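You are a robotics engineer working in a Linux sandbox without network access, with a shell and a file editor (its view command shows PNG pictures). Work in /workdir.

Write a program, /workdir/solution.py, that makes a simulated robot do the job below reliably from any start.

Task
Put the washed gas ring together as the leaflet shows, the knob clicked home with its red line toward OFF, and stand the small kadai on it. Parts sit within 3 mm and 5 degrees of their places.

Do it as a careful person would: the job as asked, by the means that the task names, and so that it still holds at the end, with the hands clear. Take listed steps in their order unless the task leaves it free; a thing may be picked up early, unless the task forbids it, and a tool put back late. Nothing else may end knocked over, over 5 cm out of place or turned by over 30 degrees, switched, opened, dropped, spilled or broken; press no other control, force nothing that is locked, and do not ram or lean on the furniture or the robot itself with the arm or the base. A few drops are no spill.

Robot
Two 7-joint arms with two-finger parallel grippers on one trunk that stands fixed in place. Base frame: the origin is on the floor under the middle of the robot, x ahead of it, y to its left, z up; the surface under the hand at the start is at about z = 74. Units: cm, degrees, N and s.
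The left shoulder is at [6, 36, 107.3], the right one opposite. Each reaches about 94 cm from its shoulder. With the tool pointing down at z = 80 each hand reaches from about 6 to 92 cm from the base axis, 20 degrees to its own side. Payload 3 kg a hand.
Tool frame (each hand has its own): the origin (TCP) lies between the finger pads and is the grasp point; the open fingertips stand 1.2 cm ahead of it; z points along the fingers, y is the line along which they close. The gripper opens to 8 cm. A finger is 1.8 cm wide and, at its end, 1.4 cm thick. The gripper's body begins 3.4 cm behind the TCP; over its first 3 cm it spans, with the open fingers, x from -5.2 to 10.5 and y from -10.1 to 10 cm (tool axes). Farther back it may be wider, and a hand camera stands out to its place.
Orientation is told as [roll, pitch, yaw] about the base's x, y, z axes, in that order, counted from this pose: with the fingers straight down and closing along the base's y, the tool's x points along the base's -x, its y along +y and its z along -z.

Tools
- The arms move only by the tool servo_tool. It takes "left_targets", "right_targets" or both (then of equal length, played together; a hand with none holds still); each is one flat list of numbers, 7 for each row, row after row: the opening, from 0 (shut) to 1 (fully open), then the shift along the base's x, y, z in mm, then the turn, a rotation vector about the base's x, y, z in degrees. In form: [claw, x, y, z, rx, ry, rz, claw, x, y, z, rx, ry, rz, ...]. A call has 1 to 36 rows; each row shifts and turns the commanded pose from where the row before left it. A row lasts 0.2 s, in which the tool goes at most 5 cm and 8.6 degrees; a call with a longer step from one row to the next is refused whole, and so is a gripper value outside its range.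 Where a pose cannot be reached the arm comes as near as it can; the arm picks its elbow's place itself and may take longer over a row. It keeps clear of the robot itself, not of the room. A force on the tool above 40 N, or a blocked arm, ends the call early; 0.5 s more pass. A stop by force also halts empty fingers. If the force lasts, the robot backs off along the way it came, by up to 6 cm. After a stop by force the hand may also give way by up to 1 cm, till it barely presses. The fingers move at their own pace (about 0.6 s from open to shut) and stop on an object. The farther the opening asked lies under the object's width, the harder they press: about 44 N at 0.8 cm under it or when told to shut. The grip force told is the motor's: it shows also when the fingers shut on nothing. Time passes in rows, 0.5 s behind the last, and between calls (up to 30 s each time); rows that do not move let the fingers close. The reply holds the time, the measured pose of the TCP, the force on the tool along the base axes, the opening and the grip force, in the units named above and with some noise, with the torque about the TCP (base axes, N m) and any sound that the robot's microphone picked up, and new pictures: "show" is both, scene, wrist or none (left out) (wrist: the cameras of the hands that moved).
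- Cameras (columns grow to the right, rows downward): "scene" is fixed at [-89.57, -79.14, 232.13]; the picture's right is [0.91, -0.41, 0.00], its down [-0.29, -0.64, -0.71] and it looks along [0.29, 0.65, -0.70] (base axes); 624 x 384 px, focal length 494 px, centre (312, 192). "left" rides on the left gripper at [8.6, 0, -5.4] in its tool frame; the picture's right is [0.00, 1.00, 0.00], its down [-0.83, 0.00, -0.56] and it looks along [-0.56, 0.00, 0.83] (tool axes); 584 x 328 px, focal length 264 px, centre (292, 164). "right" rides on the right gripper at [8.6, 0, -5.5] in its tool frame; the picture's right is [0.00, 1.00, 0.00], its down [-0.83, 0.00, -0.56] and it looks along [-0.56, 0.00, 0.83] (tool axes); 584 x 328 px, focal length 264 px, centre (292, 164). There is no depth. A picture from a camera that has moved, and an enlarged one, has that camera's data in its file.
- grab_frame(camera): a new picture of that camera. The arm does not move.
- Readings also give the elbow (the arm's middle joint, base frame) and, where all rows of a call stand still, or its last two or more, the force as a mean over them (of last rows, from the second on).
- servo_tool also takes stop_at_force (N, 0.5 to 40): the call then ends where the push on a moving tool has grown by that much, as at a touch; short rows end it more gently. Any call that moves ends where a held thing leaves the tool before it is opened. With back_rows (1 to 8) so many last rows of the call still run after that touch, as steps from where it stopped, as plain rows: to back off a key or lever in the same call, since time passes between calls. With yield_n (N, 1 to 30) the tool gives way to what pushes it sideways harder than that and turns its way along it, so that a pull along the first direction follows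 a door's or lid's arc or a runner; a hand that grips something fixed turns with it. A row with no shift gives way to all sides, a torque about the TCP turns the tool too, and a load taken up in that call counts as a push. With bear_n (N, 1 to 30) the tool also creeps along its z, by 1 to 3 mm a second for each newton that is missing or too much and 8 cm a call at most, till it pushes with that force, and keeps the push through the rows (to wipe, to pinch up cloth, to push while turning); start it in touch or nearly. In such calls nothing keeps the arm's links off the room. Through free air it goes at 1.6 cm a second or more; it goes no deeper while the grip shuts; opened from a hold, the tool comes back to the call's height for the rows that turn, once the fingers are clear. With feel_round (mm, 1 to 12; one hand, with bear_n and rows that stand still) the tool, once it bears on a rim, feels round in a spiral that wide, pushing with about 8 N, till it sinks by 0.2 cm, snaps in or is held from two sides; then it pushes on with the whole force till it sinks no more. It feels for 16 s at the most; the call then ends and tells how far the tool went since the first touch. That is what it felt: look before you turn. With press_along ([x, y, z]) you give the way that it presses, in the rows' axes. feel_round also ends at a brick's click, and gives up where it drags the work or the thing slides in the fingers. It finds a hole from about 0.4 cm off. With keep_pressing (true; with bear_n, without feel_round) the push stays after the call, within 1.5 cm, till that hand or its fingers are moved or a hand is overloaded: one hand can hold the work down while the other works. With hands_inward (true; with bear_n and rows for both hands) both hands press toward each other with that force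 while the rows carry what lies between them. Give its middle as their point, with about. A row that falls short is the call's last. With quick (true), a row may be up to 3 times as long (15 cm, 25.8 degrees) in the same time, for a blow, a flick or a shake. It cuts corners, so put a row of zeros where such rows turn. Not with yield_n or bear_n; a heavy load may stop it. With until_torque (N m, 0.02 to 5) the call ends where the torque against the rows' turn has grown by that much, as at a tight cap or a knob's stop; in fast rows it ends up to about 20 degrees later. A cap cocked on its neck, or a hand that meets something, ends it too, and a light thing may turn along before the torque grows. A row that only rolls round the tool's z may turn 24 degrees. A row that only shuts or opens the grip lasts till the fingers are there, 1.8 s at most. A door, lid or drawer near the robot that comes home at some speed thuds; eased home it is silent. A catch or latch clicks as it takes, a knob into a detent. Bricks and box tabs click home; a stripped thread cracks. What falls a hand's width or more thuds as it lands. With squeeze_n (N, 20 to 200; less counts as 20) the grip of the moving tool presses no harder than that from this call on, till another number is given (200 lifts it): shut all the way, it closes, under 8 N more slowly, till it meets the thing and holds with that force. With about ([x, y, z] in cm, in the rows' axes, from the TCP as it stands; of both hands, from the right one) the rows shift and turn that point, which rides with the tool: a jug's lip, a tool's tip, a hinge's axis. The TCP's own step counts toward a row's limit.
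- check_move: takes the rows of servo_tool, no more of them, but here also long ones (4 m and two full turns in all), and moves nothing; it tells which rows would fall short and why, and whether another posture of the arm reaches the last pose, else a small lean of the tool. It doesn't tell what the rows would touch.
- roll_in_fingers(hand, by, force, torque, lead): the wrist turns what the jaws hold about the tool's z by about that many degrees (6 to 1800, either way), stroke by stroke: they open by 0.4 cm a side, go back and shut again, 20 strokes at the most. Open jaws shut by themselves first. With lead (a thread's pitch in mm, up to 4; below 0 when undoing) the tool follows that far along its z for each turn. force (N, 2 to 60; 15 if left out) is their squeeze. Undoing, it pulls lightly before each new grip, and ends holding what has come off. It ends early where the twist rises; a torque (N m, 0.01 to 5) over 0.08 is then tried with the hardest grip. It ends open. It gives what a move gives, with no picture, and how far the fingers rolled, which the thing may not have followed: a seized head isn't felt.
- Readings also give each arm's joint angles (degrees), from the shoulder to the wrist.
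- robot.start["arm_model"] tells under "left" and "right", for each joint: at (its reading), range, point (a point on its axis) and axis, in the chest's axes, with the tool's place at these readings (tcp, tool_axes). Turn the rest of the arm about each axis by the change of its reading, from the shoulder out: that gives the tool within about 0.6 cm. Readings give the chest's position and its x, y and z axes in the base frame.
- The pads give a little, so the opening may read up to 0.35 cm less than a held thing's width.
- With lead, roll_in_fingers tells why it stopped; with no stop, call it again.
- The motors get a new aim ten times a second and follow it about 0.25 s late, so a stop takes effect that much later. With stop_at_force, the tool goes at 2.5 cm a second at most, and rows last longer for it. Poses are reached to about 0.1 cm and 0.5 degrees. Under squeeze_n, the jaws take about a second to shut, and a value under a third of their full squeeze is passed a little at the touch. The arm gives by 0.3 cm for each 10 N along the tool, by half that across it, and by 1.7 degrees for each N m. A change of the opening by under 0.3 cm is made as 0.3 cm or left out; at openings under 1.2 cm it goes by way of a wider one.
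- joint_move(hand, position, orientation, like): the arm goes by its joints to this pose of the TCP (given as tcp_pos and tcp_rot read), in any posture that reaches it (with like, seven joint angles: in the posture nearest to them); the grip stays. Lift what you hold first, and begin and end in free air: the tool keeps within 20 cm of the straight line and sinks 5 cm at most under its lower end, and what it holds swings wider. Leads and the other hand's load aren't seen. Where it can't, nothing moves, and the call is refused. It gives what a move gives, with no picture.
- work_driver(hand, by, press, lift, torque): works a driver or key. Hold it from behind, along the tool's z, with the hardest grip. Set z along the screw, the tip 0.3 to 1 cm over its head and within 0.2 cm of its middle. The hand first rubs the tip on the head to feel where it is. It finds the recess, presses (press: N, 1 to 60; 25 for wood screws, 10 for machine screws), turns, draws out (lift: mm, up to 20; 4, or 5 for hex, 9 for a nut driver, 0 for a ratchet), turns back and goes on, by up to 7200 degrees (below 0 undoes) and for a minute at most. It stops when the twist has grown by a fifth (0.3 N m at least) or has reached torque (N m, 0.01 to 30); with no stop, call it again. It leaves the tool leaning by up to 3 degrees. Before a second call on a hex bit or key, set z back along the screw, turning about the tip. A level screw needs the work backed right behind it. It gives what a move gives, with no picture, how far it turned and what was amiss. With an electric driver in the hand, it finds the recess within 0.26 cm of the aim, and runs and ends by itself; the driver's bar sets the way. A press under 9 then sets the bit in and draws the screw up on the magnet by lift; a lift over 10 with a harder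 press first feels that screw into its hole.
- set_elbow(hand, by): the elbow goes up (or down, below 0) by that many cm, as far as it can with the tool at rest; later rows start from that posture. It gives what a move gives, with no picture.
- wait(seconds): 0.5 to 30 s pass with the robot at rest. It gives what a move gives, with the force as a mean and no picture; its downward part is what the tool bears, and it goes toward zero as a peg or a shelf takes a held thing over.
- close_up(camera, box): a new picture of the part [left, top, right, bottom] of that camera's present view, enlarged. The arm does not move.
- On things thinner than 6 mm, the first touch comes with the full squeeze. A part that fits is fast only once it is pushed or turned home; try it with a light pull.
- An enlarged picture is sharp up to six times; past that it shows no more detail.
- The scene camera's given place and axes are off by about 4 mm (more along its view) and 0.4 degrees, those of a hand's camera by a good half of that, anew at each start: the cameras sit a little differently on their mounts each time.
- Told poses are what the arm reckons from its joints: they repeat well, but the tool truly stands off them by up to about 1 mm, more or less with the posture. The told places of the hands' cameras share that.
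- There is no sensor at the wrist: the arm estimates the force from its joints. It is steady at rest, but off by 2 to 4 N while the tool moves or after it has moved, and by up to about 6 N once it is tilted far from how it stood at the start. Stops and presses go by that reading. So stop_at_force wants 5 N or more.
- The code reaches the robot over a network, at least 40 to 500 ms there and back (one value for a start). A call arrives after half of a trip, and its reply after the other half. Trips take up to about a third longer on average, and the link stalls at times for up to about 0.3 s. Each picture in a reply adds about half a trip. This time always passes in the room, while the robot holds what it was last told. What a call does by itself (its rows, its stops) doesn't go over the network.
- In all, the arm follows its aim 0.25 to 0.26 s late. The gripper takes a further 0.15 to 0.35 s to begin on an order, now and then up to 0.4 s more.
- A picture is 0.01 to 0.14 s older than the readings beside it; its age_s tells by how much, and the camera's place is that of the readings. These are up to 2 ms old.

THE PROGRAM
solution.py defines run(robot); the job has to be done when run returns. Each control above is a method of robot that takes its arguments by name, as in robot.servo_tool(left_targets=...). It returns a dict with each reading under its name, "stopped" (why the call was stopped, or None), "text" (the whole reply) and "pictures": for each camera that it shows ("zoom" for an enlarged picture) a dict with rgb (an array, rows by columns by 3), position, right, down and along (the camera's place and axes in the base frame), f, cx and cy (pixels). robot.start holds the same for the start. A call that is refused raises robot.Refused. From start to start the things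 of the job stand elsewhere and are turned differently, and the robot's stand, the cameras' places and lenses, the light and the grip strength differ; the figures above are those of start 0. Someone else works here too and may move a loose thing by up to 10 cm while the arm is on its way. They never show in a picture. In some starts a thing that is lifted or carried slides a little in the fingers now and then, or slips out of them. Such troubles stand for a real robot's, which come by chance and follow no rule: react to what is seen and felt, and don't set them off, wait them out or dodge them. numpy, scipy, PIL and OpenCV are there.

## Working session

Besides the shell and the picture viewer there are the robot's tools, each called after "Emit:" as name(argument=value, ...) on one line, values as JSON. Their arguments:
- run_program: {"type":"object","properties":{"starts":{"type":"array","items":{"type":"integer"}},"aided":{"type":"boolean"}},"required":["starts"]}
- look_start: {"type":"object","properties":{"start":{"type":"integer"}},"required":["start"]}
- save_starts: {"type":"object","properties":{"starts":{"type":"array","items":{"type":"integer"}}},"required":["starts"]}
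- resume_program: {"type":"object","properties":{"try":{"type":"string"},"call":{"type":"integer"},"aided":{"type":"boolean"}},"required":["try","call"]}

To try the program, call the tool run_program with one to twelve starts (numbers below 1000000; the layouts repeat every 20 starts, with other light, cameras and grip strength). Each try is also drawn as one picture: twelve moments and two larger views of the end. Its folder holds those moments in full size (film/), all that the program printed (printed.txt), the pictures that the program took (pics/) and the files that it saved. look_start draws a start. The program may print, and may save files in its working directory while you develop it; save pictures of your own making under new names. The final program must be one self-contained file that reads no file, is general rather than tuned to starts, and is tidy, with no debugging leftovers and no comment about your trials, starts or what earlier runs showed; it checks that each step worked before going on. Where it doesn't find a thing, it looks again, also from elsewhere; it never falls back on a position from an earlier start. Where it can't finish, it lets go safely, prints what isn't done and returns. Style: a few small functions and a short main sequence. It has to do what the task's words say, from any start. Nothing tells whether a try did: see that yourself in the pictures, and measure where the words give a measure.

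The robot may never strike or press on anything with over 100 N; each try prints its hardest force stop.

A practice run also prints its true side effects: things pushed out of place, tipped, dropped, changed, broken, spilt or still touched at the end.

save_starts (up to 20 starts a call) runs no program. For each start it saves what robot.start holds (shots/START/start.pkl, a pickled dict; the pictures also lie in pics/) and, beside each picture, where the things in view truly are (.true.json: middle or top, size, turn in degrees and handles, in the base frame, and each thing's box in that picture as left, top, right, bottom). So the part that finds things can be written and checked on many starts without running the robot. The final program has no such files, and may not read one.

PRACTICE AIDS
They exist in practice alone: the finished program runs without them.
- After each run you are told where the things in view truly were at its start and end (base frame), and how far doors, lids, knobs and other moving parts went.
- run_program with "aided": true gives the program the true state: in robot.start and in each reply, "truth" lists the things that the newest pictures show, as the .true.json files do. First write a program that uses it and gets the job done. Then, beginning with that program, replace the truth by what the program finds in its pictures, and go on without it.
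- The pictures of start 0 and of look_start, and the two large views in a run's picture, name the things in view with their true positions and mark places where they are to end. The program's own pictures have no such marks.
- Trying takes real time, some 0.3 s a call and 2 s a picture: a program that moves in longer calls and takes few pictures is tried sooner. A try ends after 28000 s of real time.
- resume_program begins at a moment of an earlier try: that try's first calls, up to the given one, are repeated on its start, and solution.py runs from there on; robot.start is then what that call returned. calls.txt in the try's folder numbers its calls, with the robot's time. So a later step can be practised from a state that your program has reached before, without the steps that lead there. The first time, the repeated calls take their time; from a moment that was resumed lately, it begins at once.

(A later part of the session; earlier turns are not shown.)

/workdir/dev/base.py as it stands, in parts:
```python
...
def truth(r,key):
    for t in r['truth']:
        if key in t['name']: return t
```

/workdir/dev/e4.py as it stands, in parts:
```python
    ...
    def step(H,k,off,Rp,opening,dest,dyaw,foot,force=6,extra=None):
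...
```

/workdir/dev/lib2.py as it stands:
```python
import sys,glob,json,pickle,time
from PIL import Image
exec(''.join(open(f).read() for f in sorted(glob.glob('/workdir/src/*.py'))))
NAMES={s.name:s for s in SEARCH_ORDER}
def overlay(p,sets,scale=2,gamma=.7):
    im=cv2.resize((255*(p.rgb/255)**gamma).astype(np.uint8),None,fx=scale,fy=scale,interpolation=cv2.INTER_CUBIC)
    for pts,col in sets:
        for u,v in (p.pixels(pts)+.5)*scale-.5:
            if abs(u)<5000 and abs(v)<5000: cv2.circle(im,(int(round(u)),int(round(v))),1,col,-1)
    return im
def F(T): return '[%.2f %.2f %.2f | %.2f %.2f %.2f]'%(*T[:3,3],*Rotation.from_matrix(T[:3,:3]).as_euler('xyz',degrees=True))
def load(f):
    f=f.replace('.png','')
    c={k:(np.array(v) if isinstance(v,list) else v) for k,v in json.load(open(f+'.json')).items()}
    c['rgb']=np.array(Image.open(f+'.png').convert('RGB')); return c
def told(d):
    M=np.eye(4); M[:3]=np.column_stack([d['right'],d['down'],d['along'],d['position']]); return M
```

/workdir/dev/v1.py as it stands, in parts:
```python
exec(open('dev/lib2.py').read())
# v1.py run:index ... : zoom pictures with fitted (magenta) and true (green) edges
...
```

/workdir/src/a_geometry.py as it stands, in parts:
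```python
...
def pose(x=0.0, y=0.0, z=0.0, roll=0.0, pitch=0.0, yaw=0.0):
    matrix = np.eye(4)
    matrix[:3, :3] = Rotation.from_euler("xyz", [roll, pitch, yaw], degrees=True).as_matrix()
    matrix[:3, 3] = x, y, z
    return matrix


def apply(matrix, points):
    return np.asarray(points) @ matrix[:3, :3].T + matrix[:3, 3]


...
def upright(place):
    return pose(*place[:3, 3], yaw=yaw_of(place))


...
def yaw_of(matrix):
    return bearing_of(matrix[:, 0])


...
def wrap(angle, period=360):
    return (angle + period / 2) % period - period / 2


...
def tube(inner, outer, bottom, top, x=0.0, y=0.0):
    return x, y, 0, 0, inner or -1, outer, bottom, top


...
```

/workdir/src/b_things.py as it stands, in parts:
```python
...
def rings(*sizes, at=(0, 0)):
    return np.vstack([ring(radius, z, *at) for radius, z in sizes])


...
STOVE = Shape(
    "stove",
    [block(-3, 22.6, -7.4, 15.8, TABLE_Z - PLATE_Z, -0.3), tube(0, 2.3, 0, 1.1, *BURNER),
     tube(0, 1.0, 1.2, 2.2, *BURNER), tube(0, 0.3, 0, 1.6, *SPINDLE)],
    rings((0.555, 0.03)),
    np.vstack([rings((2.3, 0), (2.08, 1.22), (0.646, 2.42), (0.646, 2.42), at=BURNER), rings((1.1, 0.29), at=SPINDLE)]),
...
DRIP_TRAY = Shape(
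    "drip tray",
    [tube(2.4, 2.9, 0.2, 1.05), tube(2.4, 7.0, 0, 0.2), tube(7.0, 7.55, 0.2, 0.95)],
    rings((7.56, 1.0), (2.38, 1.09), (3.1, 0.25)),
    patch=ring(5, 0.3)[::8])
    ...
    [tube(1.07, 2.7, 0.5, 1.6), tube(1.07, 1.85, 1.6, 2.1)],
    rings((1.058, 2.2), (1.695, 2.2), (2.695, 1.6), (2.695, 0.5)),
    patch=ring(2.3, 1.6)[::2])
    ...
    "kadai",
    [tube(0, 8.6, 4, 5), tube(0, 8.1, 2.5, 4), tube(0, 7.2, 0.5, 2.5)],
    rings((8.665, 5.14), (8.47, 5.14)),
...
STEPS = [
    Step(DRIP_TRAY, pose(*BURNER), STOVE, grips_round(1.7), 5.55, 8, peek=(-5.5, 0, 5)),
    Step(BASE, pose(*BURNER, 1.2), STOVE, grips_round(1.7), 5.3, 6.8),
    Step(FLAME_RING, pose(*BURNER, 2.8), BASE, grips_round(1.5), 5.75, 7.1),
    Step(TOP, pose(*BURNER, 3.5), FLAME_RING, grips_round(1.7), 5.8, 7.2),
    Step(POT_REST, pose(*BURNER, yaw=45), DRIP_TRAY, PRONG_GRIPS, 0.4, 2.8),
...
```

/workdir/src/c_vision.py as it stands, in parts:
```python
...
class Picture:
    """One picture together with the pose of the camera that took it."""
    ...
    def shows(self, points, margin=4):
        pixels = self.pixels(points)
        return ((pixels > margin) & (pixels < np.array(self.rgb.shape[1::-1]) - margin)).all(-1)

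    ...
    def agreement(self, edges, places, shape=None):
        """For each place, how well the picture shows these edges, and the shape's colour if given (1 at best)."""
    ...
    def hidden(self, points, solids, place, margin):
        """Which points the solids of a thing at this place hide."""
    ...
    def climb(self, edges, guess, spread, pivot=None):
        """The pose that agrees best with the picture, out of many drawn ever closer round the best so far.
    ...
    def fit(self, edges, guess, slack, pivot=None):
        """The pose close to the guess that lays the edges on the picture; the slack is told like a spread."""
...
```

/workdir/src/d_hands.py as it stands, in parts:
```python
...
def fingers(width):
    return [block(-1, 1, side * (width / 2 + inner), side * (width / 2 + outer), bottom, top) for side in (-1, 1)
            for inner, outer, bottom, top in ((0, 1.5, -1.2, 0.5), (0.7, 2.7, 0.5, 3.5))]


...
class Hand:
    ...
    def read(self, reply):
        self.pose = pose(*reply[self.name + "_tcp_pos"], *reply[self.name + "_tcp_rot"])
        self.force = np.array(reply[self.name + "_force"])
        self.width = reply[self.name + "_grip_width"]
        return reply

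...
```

View /workdir/pics/a.png

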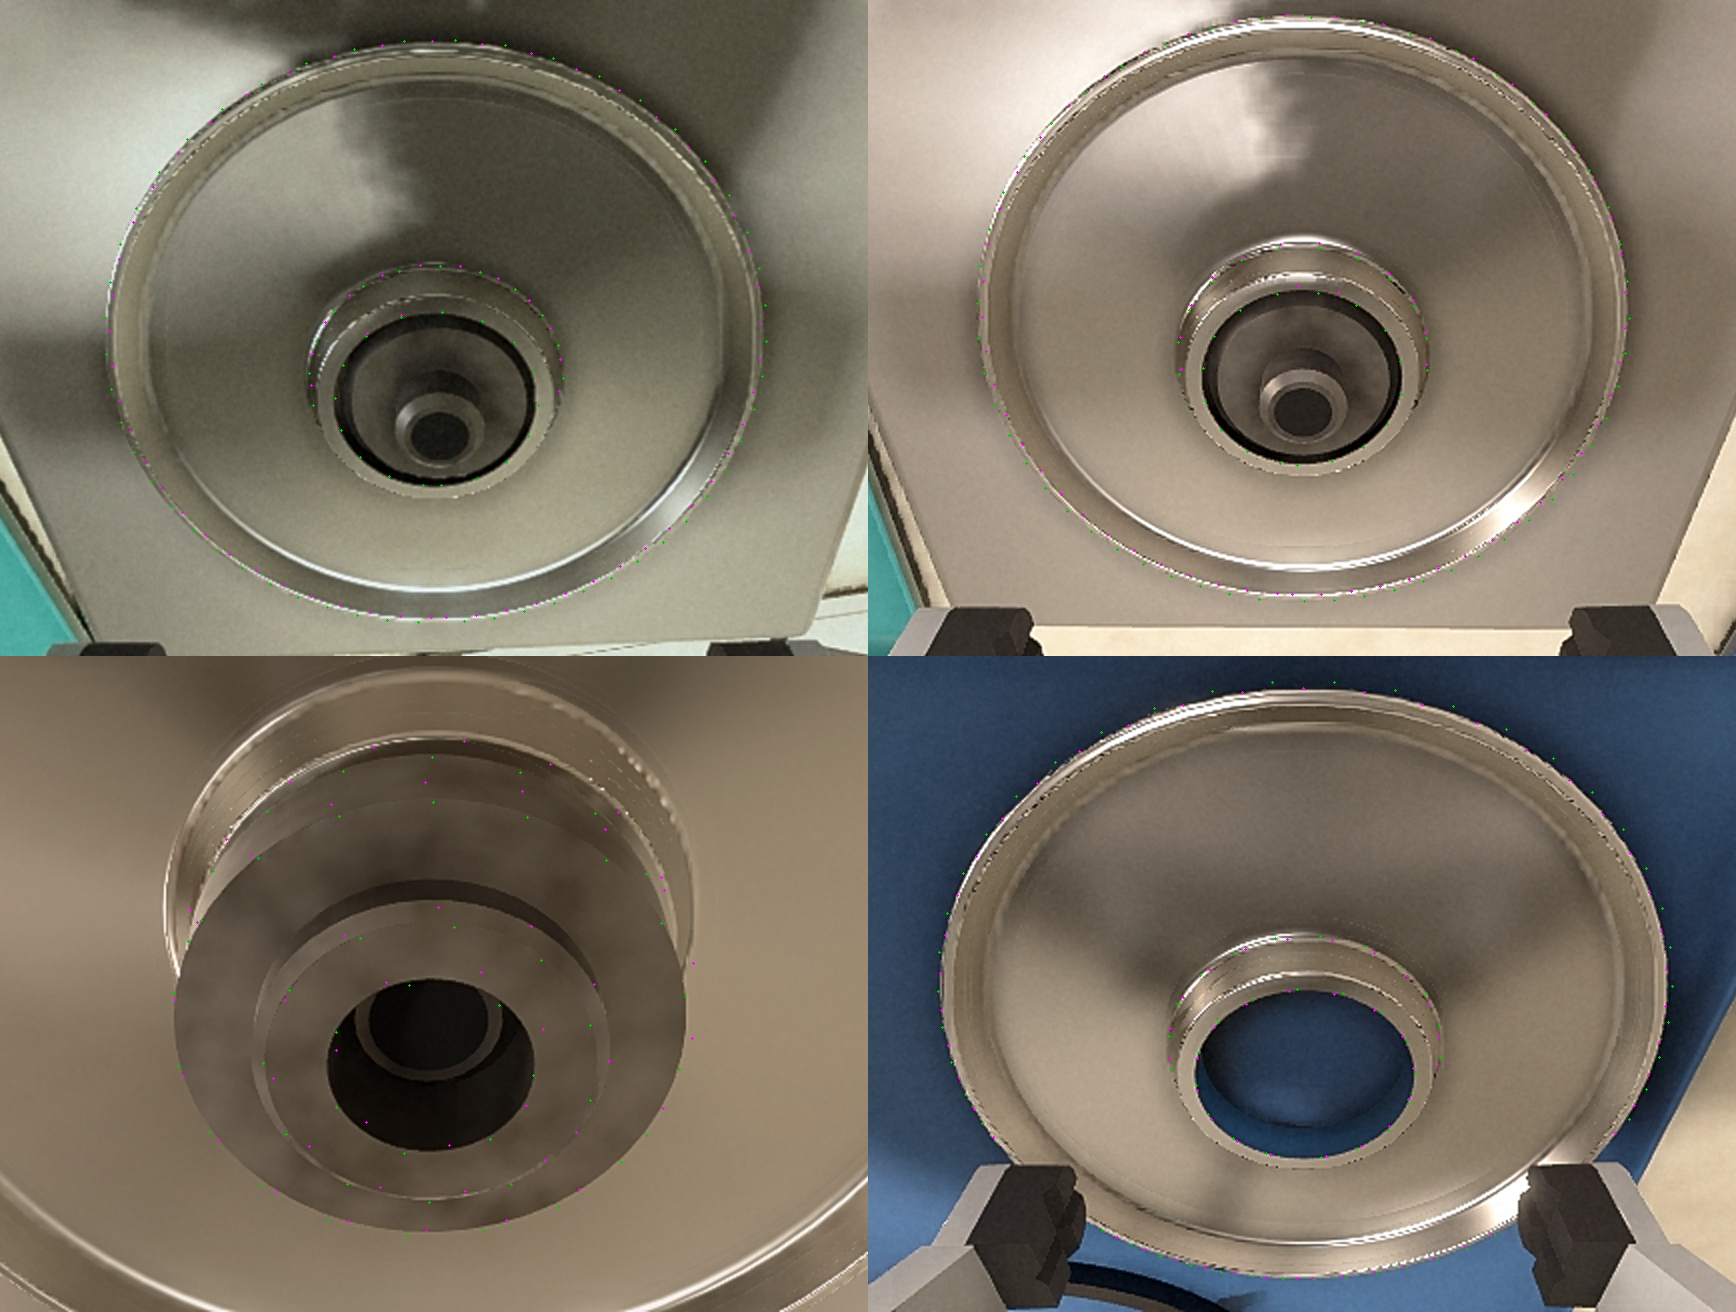

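```bash
cd /workdir && python3 - <<'EOF'
p='src/b_things.py'; s=open(p).read()
s=s.replace("rings((1.058, 2.2), (1.695, 2.2), (2.695, 1.6), (2.695, 0.5))","rings((1.058, 2.2), (1.695, 2.2), (1.85, 2.05), (1.85, 1.6), (2.695, 1.6), (2.695, 0.5))")
s=s.replace("[tube(0, 8.6, 4, 5), tube(0, 8.1, 2.5, 4), tube(0, 7.2, 0.5, 2.5)],","[tube(0, 8.6, 4, 5), tube(0, 8.1, 2.5, 4), tube(0, 7.2, 0.5, 2.5)],")
open(p,'w').write(s)
EOF
cat > dev/m1.py <<'EOF'
exec(open('dev/lib2.py').read())
np.set_printoptions(suppress=True,precision=2)
def in_view(p,places,members,place,hand,w):
    places={**places,**{a:place@b for a,b in members}}; out=[]
    for part,seat in members:
        pts=apply(places[part],part.sharp[:,0]); ok=p.shows(pts)&~p.hidden(pts,fingers(w),hand,.15)
        for o,wh in places.items(): ok&=~p.hidden(pts,o.solids,wh,-.03 if o is part else .15)
        out.append(apply(seat,part.sharp[ok]))
    return out
R={}; rng=np.random.default_rng(0)
for f in sorted(glob.glob('runs/016_*/log.pkl')):
    L=pickle.load(open(f,'rb')); truth={}; seen=set()
    for i,e in enumerate(L):
        sh=NAMES[e['name']]
        if e['truth'] is not None: truth[sh]=e['truth'][0]
        if i and e['opening']==0 and L[i-1]['name']!=e['name'] and np.allclose(L[i-1]['camera'],e['camera']):
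            part=NAMES[L[i-1]['name']]; k=[s.part for s in STEPS].index(part); step=STEPS[k]
            if k in seen: continue
            seen.add(k); S=truth[STOVE]; p=Picture(e['full'],e['camera'])
            held=inv(e['hand'])@L[i-1]['place']; herr=L[i-1]['place'][:3,3]-L[i-1]['truth'][0][:3,3]
            for vn in('bare','all','nodrip'):
                mem=[(STOVE,pose())]+[(s.part,pose(*s.seat[:3,3],yaw=yaw_of(inv(S)@truth[s.part]))) for s in STEPS[:k] if vn!='bare' and(vn=='all' or s.part is not DRIP_TRAY)]
                pl={s.part:S@s.seat for s in STEPS[:k]}; pl[part]=L[i-1]['place']
                g=S@pose(*rng.normal(size=2)*.15,yaw=rng.normal()*.3)
                ed=np.vstack(in_view(p,pl,mem,g,e['hand'],step.width))
                if len(ed)<10: continue
                pv=g@pose(*step.seat[:3,3])
                for zn,sl in(('soft',(.5,.5,.05,.1,.1,.5)),('tight',(.5,.5,.01,.02,.02,.5))):
                    P=p.climb(ed,g,(.6,.6,0,0,0,1),pv); P=p.fit(ed,P,sl,pv)
                    d=(P@step.seat)[:3,3]-(S@step.seat)[:3,3]; H=upright(e['hand'])[:3,:3]
                    R.setdefault((k,part.name,vn,zn),[]).append([*(H.T@d),wrap(yaw_of(P)-yaw_of(S)),p.agreement(ed,P[None])[0],len(ed)])
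for k in sorted(R):
    if k[0]<1 and k[2]!='bare' or k[0]<2 and k[2]=='nodrip': continue
    print('%-12s %-6s %-5s'%k[1:],len(R[k]),np.mean(R[k],0),np.std(R[k],0)[:4],'min %.2f'%np.min(R[k],0)[4])
EOF
python3 dev/m1.py
```

```text
drip tray    bare   soft  6 [ 0.04 -0.03 -0.05 -0.24  0.74 74.  ] [0.04 0.05 0.02 0.29] min 0.70
drip tray    bare   tight 6 [ 0.01 -0.01 -0.01 -0.26  0.71 74.  ] [0.04 0.05 0.   0.28] min 0.68
burner base  all    soft  6 [  0.06   0.01  -0.05  -0.31   0.71 221.  ] [0.06 0.08 0.04 0.3 ] min 0.69
burner base  all    tight 6 [  0.06   0.01  -0.01  -0.35   0.7  221.  ] [0.06 0.08 0.   0.3 ] min 0.66
burner base  bare   soft  6 [ 0.03  0.   -0.05 -0.17  0.8  80.17] [0.03 0.04 0.01 0.3 ] min 0.76
burner base  bare   tight 6 [ 0.01  0.02 -0.   -0.16  0.79 80.17] [0.03 0.03 0.   0.31] min 0.75
flame ring   all    soft  6 [  0.06  -0.04  -0.1   -0.18   0.6  254.17] [0.05 0.04 0.03 0.17] min 0.55
flame ring   all    tight 6 [  0.03  -0.04  -0.01  -0.2    0.58 254.17] [0.05 0.04 0.   0.22] min 0.55
flame ring   bare   soft  6 [ 0.5  -0.18  0.   -0.91  0.56 23.33] [0.37 0.17 0.   0.42] min 0.43
flame ring   bare   tight 6 [ 0.5  -0.18  0.   -0.89  0.56 23.33] [0.37 0.17 0.   0.56] min 0.43
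flame ring   nodrip soft  6 [  0.02  -0.04  -0.04   0.22   0.61 149.5 ] [0.06 0.03 0.01 0.47] min 0.57
flame ring   nodrip tight 6 [  0.    -0.03  -0.     0.22   0.61 149.5 ] [0.06 0.03 0.   0.49] min 0.57
burner top   all    soft  6 [  0.03  -0.05  -0.08  -0.33   0.7  247.17] [0.06 0.04 0.05 0.64] min 0.65
burner top   all    tight 6 [  0.    -0.06  -0.01  -0.34   0.67 247.17] [0.06 0.04 0.   0.64] min 0.65
burner top   bare   soft  6 [ 0.18 -0.06 -0.   -0.28  0.6  22.5 ] [0.42 0.07 0.01 0.68] min 0.47
burner top   bare   tight 6 [ 0.18 -0.04 -0.   -0.22  0.61 22.5 ] [0.43 0.04 0.   0.8 ] min 0.47
burner top   nodrip soft  6 [  0.02  -0.05  -0.05   0.09   0.76 144.83] [0.05 0.05 0.01 0.75] min 0.73
burner top   nodrip tight 6 [ -0.    -0.05  -0.    -0.02   0.76 144.83] [0.05 0.05 0.   0.6 ] min 0.72
pot rest     all    soft  6 [  0.04   0.01  -0.05  -0.2    0.55 175.5 ] [0.05 0.07 0.03 0.24] min 0.50
pot rest     all    tight 6 [  0.02   0.02  -0.    -0.23   0.55 175.5 ] [0.05 0.07 0.   0.27] min 0.49
pot rest     bare   soft  6 [ 0.15 -0.02 -0.   -0.8   0.64 26.  ] [0.08 0.07 0.   0.52] min 0.58
pot rest     bare   tight 6 [ 0.15 -0.02 -0.   -0.79  0.64 26.  ] [0.08 0.07 0.   0.5 ] min 0.58
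pot rest     nodrip soft  6 [ 0.01  0.02 -0.02 -0.16  0.56 96.83] [0.07 0.06 0.02 0.28] min 0.48
pot rest     nodrip tight 6 [-0.01  0.03 -0.   -0.15  0.56 96.83] [0.07 0.06 0.   0.27] min 0.48
knob         all    soft  6 [ -0.08   0.01  -0.04  -0.53   0.66 208.5 ] [0.09 0.06 0.06 0.44] min 0.62
knob         all    tight 6 [ -0.11  -0.    -0.    -0.59   0.65 208.5 ] [0.09 0.07 0.   0.43] min 0.61
knob         bare   soft  6 [-0.07  0.01 -0.    0.43  0.65 27.  ] [0.09 0.08 0.   1.05] min 0.59
knob         bare   tight 6 [-0.07  0.01 -0.    0.44  0.65 27.  ] [0.09 0.08 0.   0.92] min 0.59
knob         nodrip soft  6 [ -0.06   0.02  -0.04  -0.73   0.63 148.83] [0.09 0.09 0.04 0.37] min 0.56
knob         nodrip tight 6 [ -0.1    0.01  -0.    -0.77   0.62 148.83] [0.12 0.09 0.   0.42] min 0.56
kadai        all    soft  4 [  0.1   -0.01  -0.    -0.13   0.53 222.25] [0.04 0.16 0.03 0.53] min 0.22
kadai        all    tight 4 [  0.1   -0.02  -0.    -0.12   0.53 222.25] [0.04 0.16 0.   0.49] min 0.22
kadai        bare   soft  2 [-0.3  -0.09 -0.    1.47  0.77 12.  ] [0.3  0.17 0.   1.67] min 0.77
kadai        bare   tight 2 [-0.03  0.08 -0.    0.07  0.78 12.  ] [0.01 0.01 0.   0.13] min 0.77
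kadai        nodrip soft  4 [  0.1    0.01  -0.02  -0.16   0.52 164.  ] [0.11 0.19 0.02 0.63] min 0.20
kadai        nodrip tight 4 [  0.1    0.01  -0.    -0.14   0.52 164.  ] [0.1  0.19 0.   0.63] min 0.21
```

```bash
cd /workdir; wc -l src/*.py dev/hooks.py; cat src/a_geometry.py src/b_things.py
```

```text
  100 src/a_geometry.py
  141 src/b_things.py
  151 src/c_vision.py
  143 src/d_hands.py
  141 src/e_table.py
  175 src/f_job.py
   78 dev/hooks.py
  929 total
"""Put the gas ring together as the leaflet shows and stand the kadai on it.

Units are cm and degrees; a pose is a 4 x 4 matrix in the base frame. Things are
found by fitting their edges to the pictures of the hand cameras.
"""
from itertools import product

import cv2
import numpy as np
from numpy.linalg import inv, norm
from scipy.optimize import least_squares
from scipy.spatial.transform import Rotation


# ---------------------------------------------------------------- geometry

def pose(x=0.0, y=0.0, z=0.0, roll=0.0, pitch=0.0, yaw=0.0):
    matrix = np.eye(4)
    matrix[:3, :3] = Rotation.from_euler("xyz", [roll, pitch, yaw], degrees=True).as_matrix()
    matrix[:3, 3] = x, y, z
    return matrix


def apply(matrix, points):
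    return np.asarray(points) @ matrix[:3, :3].T + matrix[:3, 3]


def shifted(place, shifts):
    """The place moved by each of the shifts (base axes)."""
    places = np.tile(place, (len(shifts), 1, 1))
    places[:, :3, 3] += shifts
    return places


def raised(place, height):
    return pose(z=height) @ place


def upright(place):
    return pose(*place[:3, 3], yaw=yaw_of(place))


def distance(place, other):
    return norm(place[:3, 3] - other[:3, 3])


def bearing_of(vector):
    return np.degrees(np.arctan2(vector[1], vector[0]))


def yaw_of(matrix):
    return bearing_of(matrix[:, 0])


def tilt_of(matrix):
    return np.degrees(np.arccos(np.clip(matrix[2, 2], -1, 1)))


def wrap(angle, period=360):
    return (angle + period / 2) % period - period / 2


def span(reach, step):
    return np.arange(-round(reach / step), round(reach / step) + 1) * step


def grid(xs, ys, zs=(0,)):
    return np.stack(np.meshgrid(xs, ys, zs), -1).reshape(-1, 3)


def ring(radius, z, x=0.0, y=0.0):
    """A level circle as an edge: an array of short strokes (n, 2, 3)."""
    count = int(np.clip(14 * radius, 12, 120))
    angle = np.linspace(0, 2 * np.pi, count, endpoint=False)[:, None] + [0, 0.01]
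    return np.stack([x + radius * np.cos(angle), y + radius * np.sin(angle), z + 0 * angle], -1)


def line(start, end, count=8):
    """A straight edge as an array of short strokes (n, 2, 3)."""
    share = (np.arange(count)[:, None] + [0.5, 0.51]) / count
    return np.add(start, share[..., None] * np.subtract(end, start))


def copies(edges, count):
    """The edges repeated evenly round the z axis."""
    return np.vstack([apply(pose(yaw=360 * k / count), edges) for k in range(count)])


def tube(inner, outer, bottom, top, x=0.0, y=0.0):
    return x, y, 0, 0, inner or -1, outer, bottom, top


def block(x0, x1, y0, y1, bottom, top):
    return (x0 + x1) / 2, (y0 + y1) / 2, abs(x1 - x0) / 2 - 0.1, abs(y1 - y0) / 2 - 0.1, -1, 0.1, bottom, top


def side_gap(solid, points):
    """How far the points lie outside the outline of a tube or block."""
    out = norm(np.maximum(abs(points[..., :2] - solid[:2]) - solid[2:4], 0), axis=-1)
    return np.maximum(out - solid[5], solid[4] - out)


# ---------------------------------------------------------------- the things

TABLE_Z, PLATE_Z = 74.0, 80.0
TRAY_FLOOR, TRAY_RIM = 0.4, 1.3                 # over the table
BURNER, SPINDLE = (12.59, 4.21), (0, -3.3)    # on the stove, from its red dot


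def tint(rgb, weights, low, high):
    """From 0 to 1, how strongly a colour leans the given way, whatever its brightness."""
    return np.clip((np.log(rgb + 12) @ np.float32(weights) - low) / (high - low), 0, 1)


def red(rgb):
    return tint(rgb, (1, -1.5, 0.5), 0.25, 0.5)


def brass(rgb):
    return tint(rgb, (-0.7, 1.7, -1), 0.15, 0.3)


def tray_colour(rgb):
    return tint(rgb, (-1, 0.5, 0.5), 0.06, 0.2)


def plain(rgb):
    return 1 - np.maximum(brass(rgb), tray_colour(rgb))


class Shape:
    """A thing in its own frame: origin in the middle of its foot, z up."""

    def __init__(self, name, solids, circles, details=(), outline=(), colour=plain, patch=None, share=0.5, period=0):
        self.name = name
        self.solids = solids                                # tubes and blocks that hide what is behind them
        self.circles = circles                              # edges round the z axis
        self.sharp = np.array([*circles, *details])         # edges to measure by
        self.edges = np.array([*self.sharp, *outline])      # edges to know it by
        self.patch, self.colour, self.share = patch, colour, share      # points, a share of which have the colour
        self.period = period                                # the turn after which it looks the same; 0 if round


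def rings(*sizes, at=(0, 0)):
    return np.vstack([ring(radius, z, *at) for radius, z in sizes])


def loop(*corners, count=8):
    return np.vstack([line(a, b, count) for a, b in zip(corners, corners[1:])])


def rectangle(x, y, z):
    return copies(loop((x, -y, z), (x, y, z), (-x, y, z), count=36), 2)


def handle(side):
    """One edge of the tube that a handle of the kadai is bent from."""
    arms = [line((way * (2.37 + side), 9.2, 5.05), (way * (2.2 + side), 10.8, 5.62), 5) for way in (-1, 1)]
    return np.vstack(arms + [line((-1.4, 11.4 + side, 5.8), (1.4, 11.4 + side, 5.8), 5)])


STOVE = Shape(
    "stove",
    [block(-3, 22.6, -7.4, 15.8, TABLE_Z - PLATE_Z, -0.3), tube(0, 2.3, 0, 1.1, *BURNER),
     tube(0, 1.0, 1.2, 2.2, *BURNER), tube(0, 0.3, 0, 1.6, *SPINDLE)],
    rings((0.555, 0.03)),
    np.vstack([rings((2.3, 0), (2.08, 1.22), (0.646, 2.42), (0.646, 2.42), at=BURNER), rings((1.1, 0.29), at=SPINDLE)]),
    rectangle(12.8, 11.6, 0) + (9.85, 4.2, 0),
    colour=red, patch=ring(0.25, 0), period=360)
DRIP_TRAY = Shape(
    "drip tray",
    [tube(2.4, 2.9, 0.2, 1.05), tube(2.4, 7.0, 0, 0.2), tube(7.0, 7.55, 0.2, 0.95)],
    rings((7.56, 1.0), (2.38, 1.09), (3.1, 0.25)),
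    patch=ring(5, 0.3)[::8])
BASE = Shape(
    "burner base",
    [tube(1.07, 2.7, 0.5, 1.6), tube(1.07, 1.85, 1.6, 2.1)],
    rings((1.058, 2.2), (1.695, 2.2), (1.85, 2.05), (1.85, 1.6), (2.695, 1.6), (2.695, 0.5)),
    patch=ring(2.3, 1.6)[::2])
FLAME_RING = Shape(
    "flame ring",
    [tube(1.92, 2.9, 0, 1.3)],
    rings((1.91, 1.3), (2.895, 1.3), (2.89, 0.02)),
    colour=brass, patch=ring(2.4, 1.3)[::2])
TOP = Shape(
    "burner top",
    [tube(0, 2.95, 0.6, 1.2)],
    rings((2.9, 1.23), (2.94, 0.6)),
    patch=rings((1, 1.4), (2.4, 1.4))[::2])
POT_REST = Shape(
    "pot rest",
    [tube(7.75, 8.5, 0, 0.7), *[block(3.6 * way, 9.2 * way, -0.2, 0.2, 4.8, 6) for way in (-1, 1)],
     *[block(-0.2, 0.2, 3.6 * way, 9.2 * way, 4.8, 6) for way in (-1, 1)]],
    rings((7.74, 0.7), (8.49, 0.7)),
    copies(np.vstack([line((3.8, y, 5.98), (9, y, 5.98)) for y in (-0.185, 0.185)]), 4),
    patch=ring(8.15, 0.7)[::8], period=90)
KNOB = Shape(
    "knob",
    [tube(0, 1.9, 0, 0.48), tube(0, 1.48, 0.48, 2.2)],
    rings((1.89, 0), (1.89, 0.49), (1.53, 0.49), (1.39, 2.24)),
    np.vstack([line((0.1, y, 2.44), (1.25, y, 2.44), 12) for y in (-0.187, 0.187)]),
    colour=red, patch=copies(ring(0.8, 2.44)[:1], 24), share=0.06, period=360)
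KADAI = Shape(
    "kadai",
    [tube(0, 8.6, 4, 5), tube(0, 8.1, 2.5, 4), tube(0, 7.2, 0.5, 2.5)],
    rings((8.665, 5.14), (8.47, 5.14)),
    copies(np.vstack([handle(-0.22), handle(0.22)]), 2),
    patch=ring(4, 0.2)[::8], period=180)


class Step:
    """One picture of the leaflet."""

    def __init__(self, part, seat, mate, grips, width, opening, hover=8, peek=(0, 0, 8), press=0):
        self.part = part
        self.seat = seat            # where it belongs, in the stove's frame
        self.mate = mate            # what it sits on
        self.grips = grips          # poses of the hand in the part's frame
        self.width = width          # what the fingers close on
        self.opening = opening      # how wide they come down
        self.hover = hover          # from how far back the hand sees the whole part
        self.peek = peek            # shift of the hand from where it sees the mate past the part
        self.press = press          # the most that it may be pushed with, if it clicks home


def grips_round(z):
    return [pose(z=z, yaw=yaw) for yaw in range(0, 360, 10)]


PRONG_GRIPS = [pose(yaw=yaw) @ pose(-6.5, 0, 5.4) for yaw in range(0, 360, 90)]
WALL_GRIPS = [pose(yaw=side + yaw) @ pose(0, 7.84, 3.5, roll=-19) @ pose(yaw=flip)
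              for side, yaw, flip in product((90, 270), np.linspace(-56.25, 56.25, 6), (0, 180))]
STEPS = [
    Step(DRIP_TRAY, pose(*BURNER), STOVE, grips_round(1.7), 5.55, 8, peek=(-5.5, 0, 5)),
    Step(BASE, pose(*BURNER, 1.2), STOVE, grips_round(1.7), 5.3, 6.8),
    Step(FLAME_RING, pose(*BURNER, 2.8), BASE, grips_round(1.5), 5.75, 7.1),
    Step(TOP, pose(*BURNER, 3.5), FLAME_RING, grips_round(1.7), 5.8, 7.2),
    Step(POT_REST, pose(*BURNER, yaw=45), DRIP_TRAY, PRONG_GRIPS, 0.4, 2.8),
    Step(KNOB, pose(*SPINDLE, 0.3, yaw=90), STOVE, grips_round(1.8), 2.95, 4.8, press=34),
    Step(KADAI, pose(*BURNER, 6), POT_REST, WALL_GRIPS, 0.3, 2.8, hover=15, peek=(4, 0, 6)),
]
```

```bash
cd /workdir; cat src/c_vision.py
```

```text
# ---------------------------------------------------------------- seeing

RANDOM = np.random.default_rng(0)


class Picture:
    """One picture together with the pose of the camera that took it."""

    def __init__(self, data, camera):
        self.camera, self.rgb = camera, data["rgb"].astype(np.float32)
        self.f, self.centre = data["f"], np.array([data["cx"], data["cy"]]) - 0.5
        self.soft = cv2.GaussianBlur(np.sqrt(self.rgb), (0, 0), 1.0)
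        gx, gy = np.gradient(self.soft, axis=(1, 0))
        xx, yy, xy = (gx * gx).sum(2), (gy * gy).sum(2), (gx * gy).sum(2)
        self.grain = cv2.GaussianBlur(np.dstack([xx - yy, 2 * xy]) / (xx + yy + 0.04)[..., None], (0, 0), 1.0)

    def pixels(self, points):
        seen = apply(inv(self.camera), points)
        return self.centre + self.f * seen[..., :2] / np.maximum(seen[..., 2:], 0.1)

    def on_level(self, pixels, z):
        """The points at height z that these pixels show."""
        rays = np.c_[(pixels - self.centre) / self.f, np.ones(len(pixels))] @ self.camera[:3, :3].T
        return self.camera[:3, 3] + rays * (z - self.camera[2, 3]) / np.minimum(rays[:, 2:], -0.1)

    def shows(self, points, margin=4):
        pixels = self.pixels(points)
        return ((pixels > margin) & (pixels < np.array(self.rgb.shape[1::-1]) - margin)).all(-1)

    def pixel_size(self, place):
        return norm(place[:3, 3] - self.camera[:3, 3]) / self.f

    def traces(self, points, places):
        """Columns and rows at which the points of a thing show, for each of many places of it."""
        seen = np.float32(inv(self.camera)[:3] @ places) @ np.float32(np.c_[points, np.ones(len(points))].T)
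        scale = np.float32(self.f) / np.maximum(seen[:, 2], 0.1)
        return seen[:, 0] * scale + np.float32(self.centre[0]), seen[:, 1] * scale + np.float32(self.centre[1])

    def agreement(self, edges, places, shape=None):
        """For each place, how well the picture shows these edges, and the shape's colour if given (1 at best)."""
        scores, colours = [], shape and shape.colour(self.rgb) / shape.share
        for some in np.array_split(places, len(places) // 2000 + 1):
            (u, v), (u1, v1) = self.traces(edges[:, 0], some), self.traces(edges[:, 1], some)
            a, b, grain = u1 - u, v1 - v, cv2.remap(self.grain, u, v, cv2.INTER_LINEAR)
            score = (((b * b - a * a) * grain[..., 0] - 2 * a * b * grain[..., 1]) / (a * a + b * b + 1e-9)).mean(1)
            if shape:
                colour = cv2.remap(colours, *self.traces(shape.patch[:, 0], some), cv2.INTER_LINEAR).mean(1)
                score *= 0.2 + 0.8 * np.minimum(colour, 1)
            scores.append(score)
        return np.concatenate(scores)

    def hidden(self, points, solids, place, margin):
        """Which points the solids of a thing at this place hide."""
        points, eye = apply(inv(place), points), apply(inv(place), self.camera[:3, 3])
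        hidden = np.zeros(len(points), bool)
        for solid in np.array(solids):
            share = (np.linspace(*solid[6:], 7)[:, None] - points[:, 2]) / (eye[2] - points[:, 2])
            crossings = points + share[..., None] * (eye - points)
            hidden |= ((side_gap(solid, crossings) < margin) & (share > 0.005) & (share < 1)).any(0)
        return hidden

    def visible(self, edges, shape, place, others):
        """Those of the shape's edges that are in view; others are pairs of solids and their place."""
        points = apply(place, edges[:, 0])
        clear = self.shows(points) & ~self.hidden(points, shape.solids, place, -0.03)
        for solids, where in others:
            clear &= ~self.hidden(points, solids, where, 0.15)
        return edges[clear]

    def nearest_edges(self, strokes, reach):
        """For each stroke, the strongest edge within reach pixels across it: pixel, normal, weight."""
        start, end = self.pixels(strokes).transpose(1, 0, 2)
        normal = (end - start)[:, ::-1] * [1, -1] / norm(end - start, axis=1)[:, None]
        steps = span(reach + 1, 0.5)
        across = (start[:, None] + steps[:, None] * normal[:, None]).astype(np.float32)
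        profile = cv2.remap(self.soft, across, None, cv2.INTER_LINEAR, borderMode=cv2.BORDER_REPLICATE)
        slope, steps = norm(profile[:, 2:] - profile[:, :-2], axis=2), steps[2:-2]
        before, here, after = slope[:, :-2], slope[:, 1:-1], slope[:, 2:]
        peaks = here * (here > before) * (here >= after)
        best = np.arange(len(start)), (np.sqrt(peaks) * np.exp(-(steps / reach) ** 2)).argmax(1)
        fine = 0.25 * (before - after)[best] / np.minimum((before - 2 * here + after)[best], -1e-6)
        offset = steps[best[1]] + np.clip(fine, -0.25, 0.25)
        return start + offset[:, None] * normal, normal, np.clip(peaks[best] / 0.3, 0, 1)

    def climb(self, edges, guess, spread, pivot=None):
        """The pose that agrees best with the picture, out of many drawn ever closer round the best so far.

        The spread tells how far it may be shifted along and turned about the axes of the pivot (or its own).
        """
        pivot, places = guess if pivot is None else pivot, guess[None]
        for scale, count in ((1, 20000), (0.3, 6000), (0.1, 4000)):
            changes = RANDOM.normal(size=(count, 6)) * spread * scale * RANDOM.uniform(0.3, 1.2, (count, 1)) ** 2
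            moves = shifted(pose(), changes[:, :3])
            moves[:, :3, :3] = Rotation.from_rotvec(changes[:, 3:], degrees=True).as_matrix()
            places = pivot @ moves @ inv(pivot) @ places[RANDOM.integers(len(places), size=count)]
            scores = self.agreement(edges, places) - 0.05 * norm(places[:, :3, 3] - guess[:3, 3], axis=1)
            places = places[np.argsort(scores)[-40:]]
        return places[-1]

    def fit(self, edges, guess, slack, pivot=None):
        """The pose close to the guess that lays the edges on the picture; the slack is told like a spread."""
        pivot = guess if pivot is None else pivot
        edges, change = apply(inv(pivot) @ guess, edges), np.zeros(6)
        for reach in (4, 3, 2):
            found, normal, weight = self.nearest_edges(apply(pivot @ pose(*change), edges), reach)

            def misfit(change):
                miss = weight * ((self.pixels(apply(pivot @ pose(*change), edges[:, 0])) - found) * normal).sum(1)
                return np.r_[miss / np.sqrt(np.hypot(1, miss * 5 / reach)), change / slack]

            change = least_squares(misfit, change, method="lm", max_nfev=60).x
        return pivot @ pose(*change) @ inv(pivot) @ guess


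def likely_places(picture, shape, places):
    """The few places that agree best with the picture, at least 2 cm apart."""
    if not len(places):
        return []
    rough = picture.agreement(shape.circles[::len(shape.circles) // 12], places, shape)
    places = places[np.argsort(rough)[-4000:]]
    scores, best = picture.agreement(shape.circles, places, shape), []
    while len(best) < 5 and scores.max() > 0.15:
        best.append(places[scores.argmax()])
        scores[norm(places[:, :2, 3] - best[-1][:2, 3], axis=1) < 2] = 0
    return best


def best_turn(picture, shape, place):
    if not shape.period:
        return place
    places = place @ np.array([pose(yaw=yaw) for yaw in span(shape.period / 2, shape.period / 600)])
    return places[picture.agreement(shape.edges, places, shape).argmax()]


def measure(picture, shape, guess, others, slack, spread=None, pivot=None, least=0.1):
    """A score for how well the picture shows the shape about the guess, and its pose there."""
    edges = picture.visible(shape.edges, shape, guess, others)
    if spread and len(edges) >= 10:
        guess = picture.climb(edges, guess, spread, pivot)
    edges = picture.visible(shape.sharp, shape, guess, others)
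    if len(edges) < max(10, least * len(shape.sharp)):
        return 0, guess
    place = picture.fit(edges, guess, slack, pivot)
    by_colour = len(picture.visible(shape.patch, shape, place, others)) > 0.7 * len(shape.patch)
    return picture.agreement(edges, place[None], shape if by_colour else None)[0], place


def best_of(sightings):
    return max(sightings, key=lambda sighting: sighting[0], default=(0, None))
```

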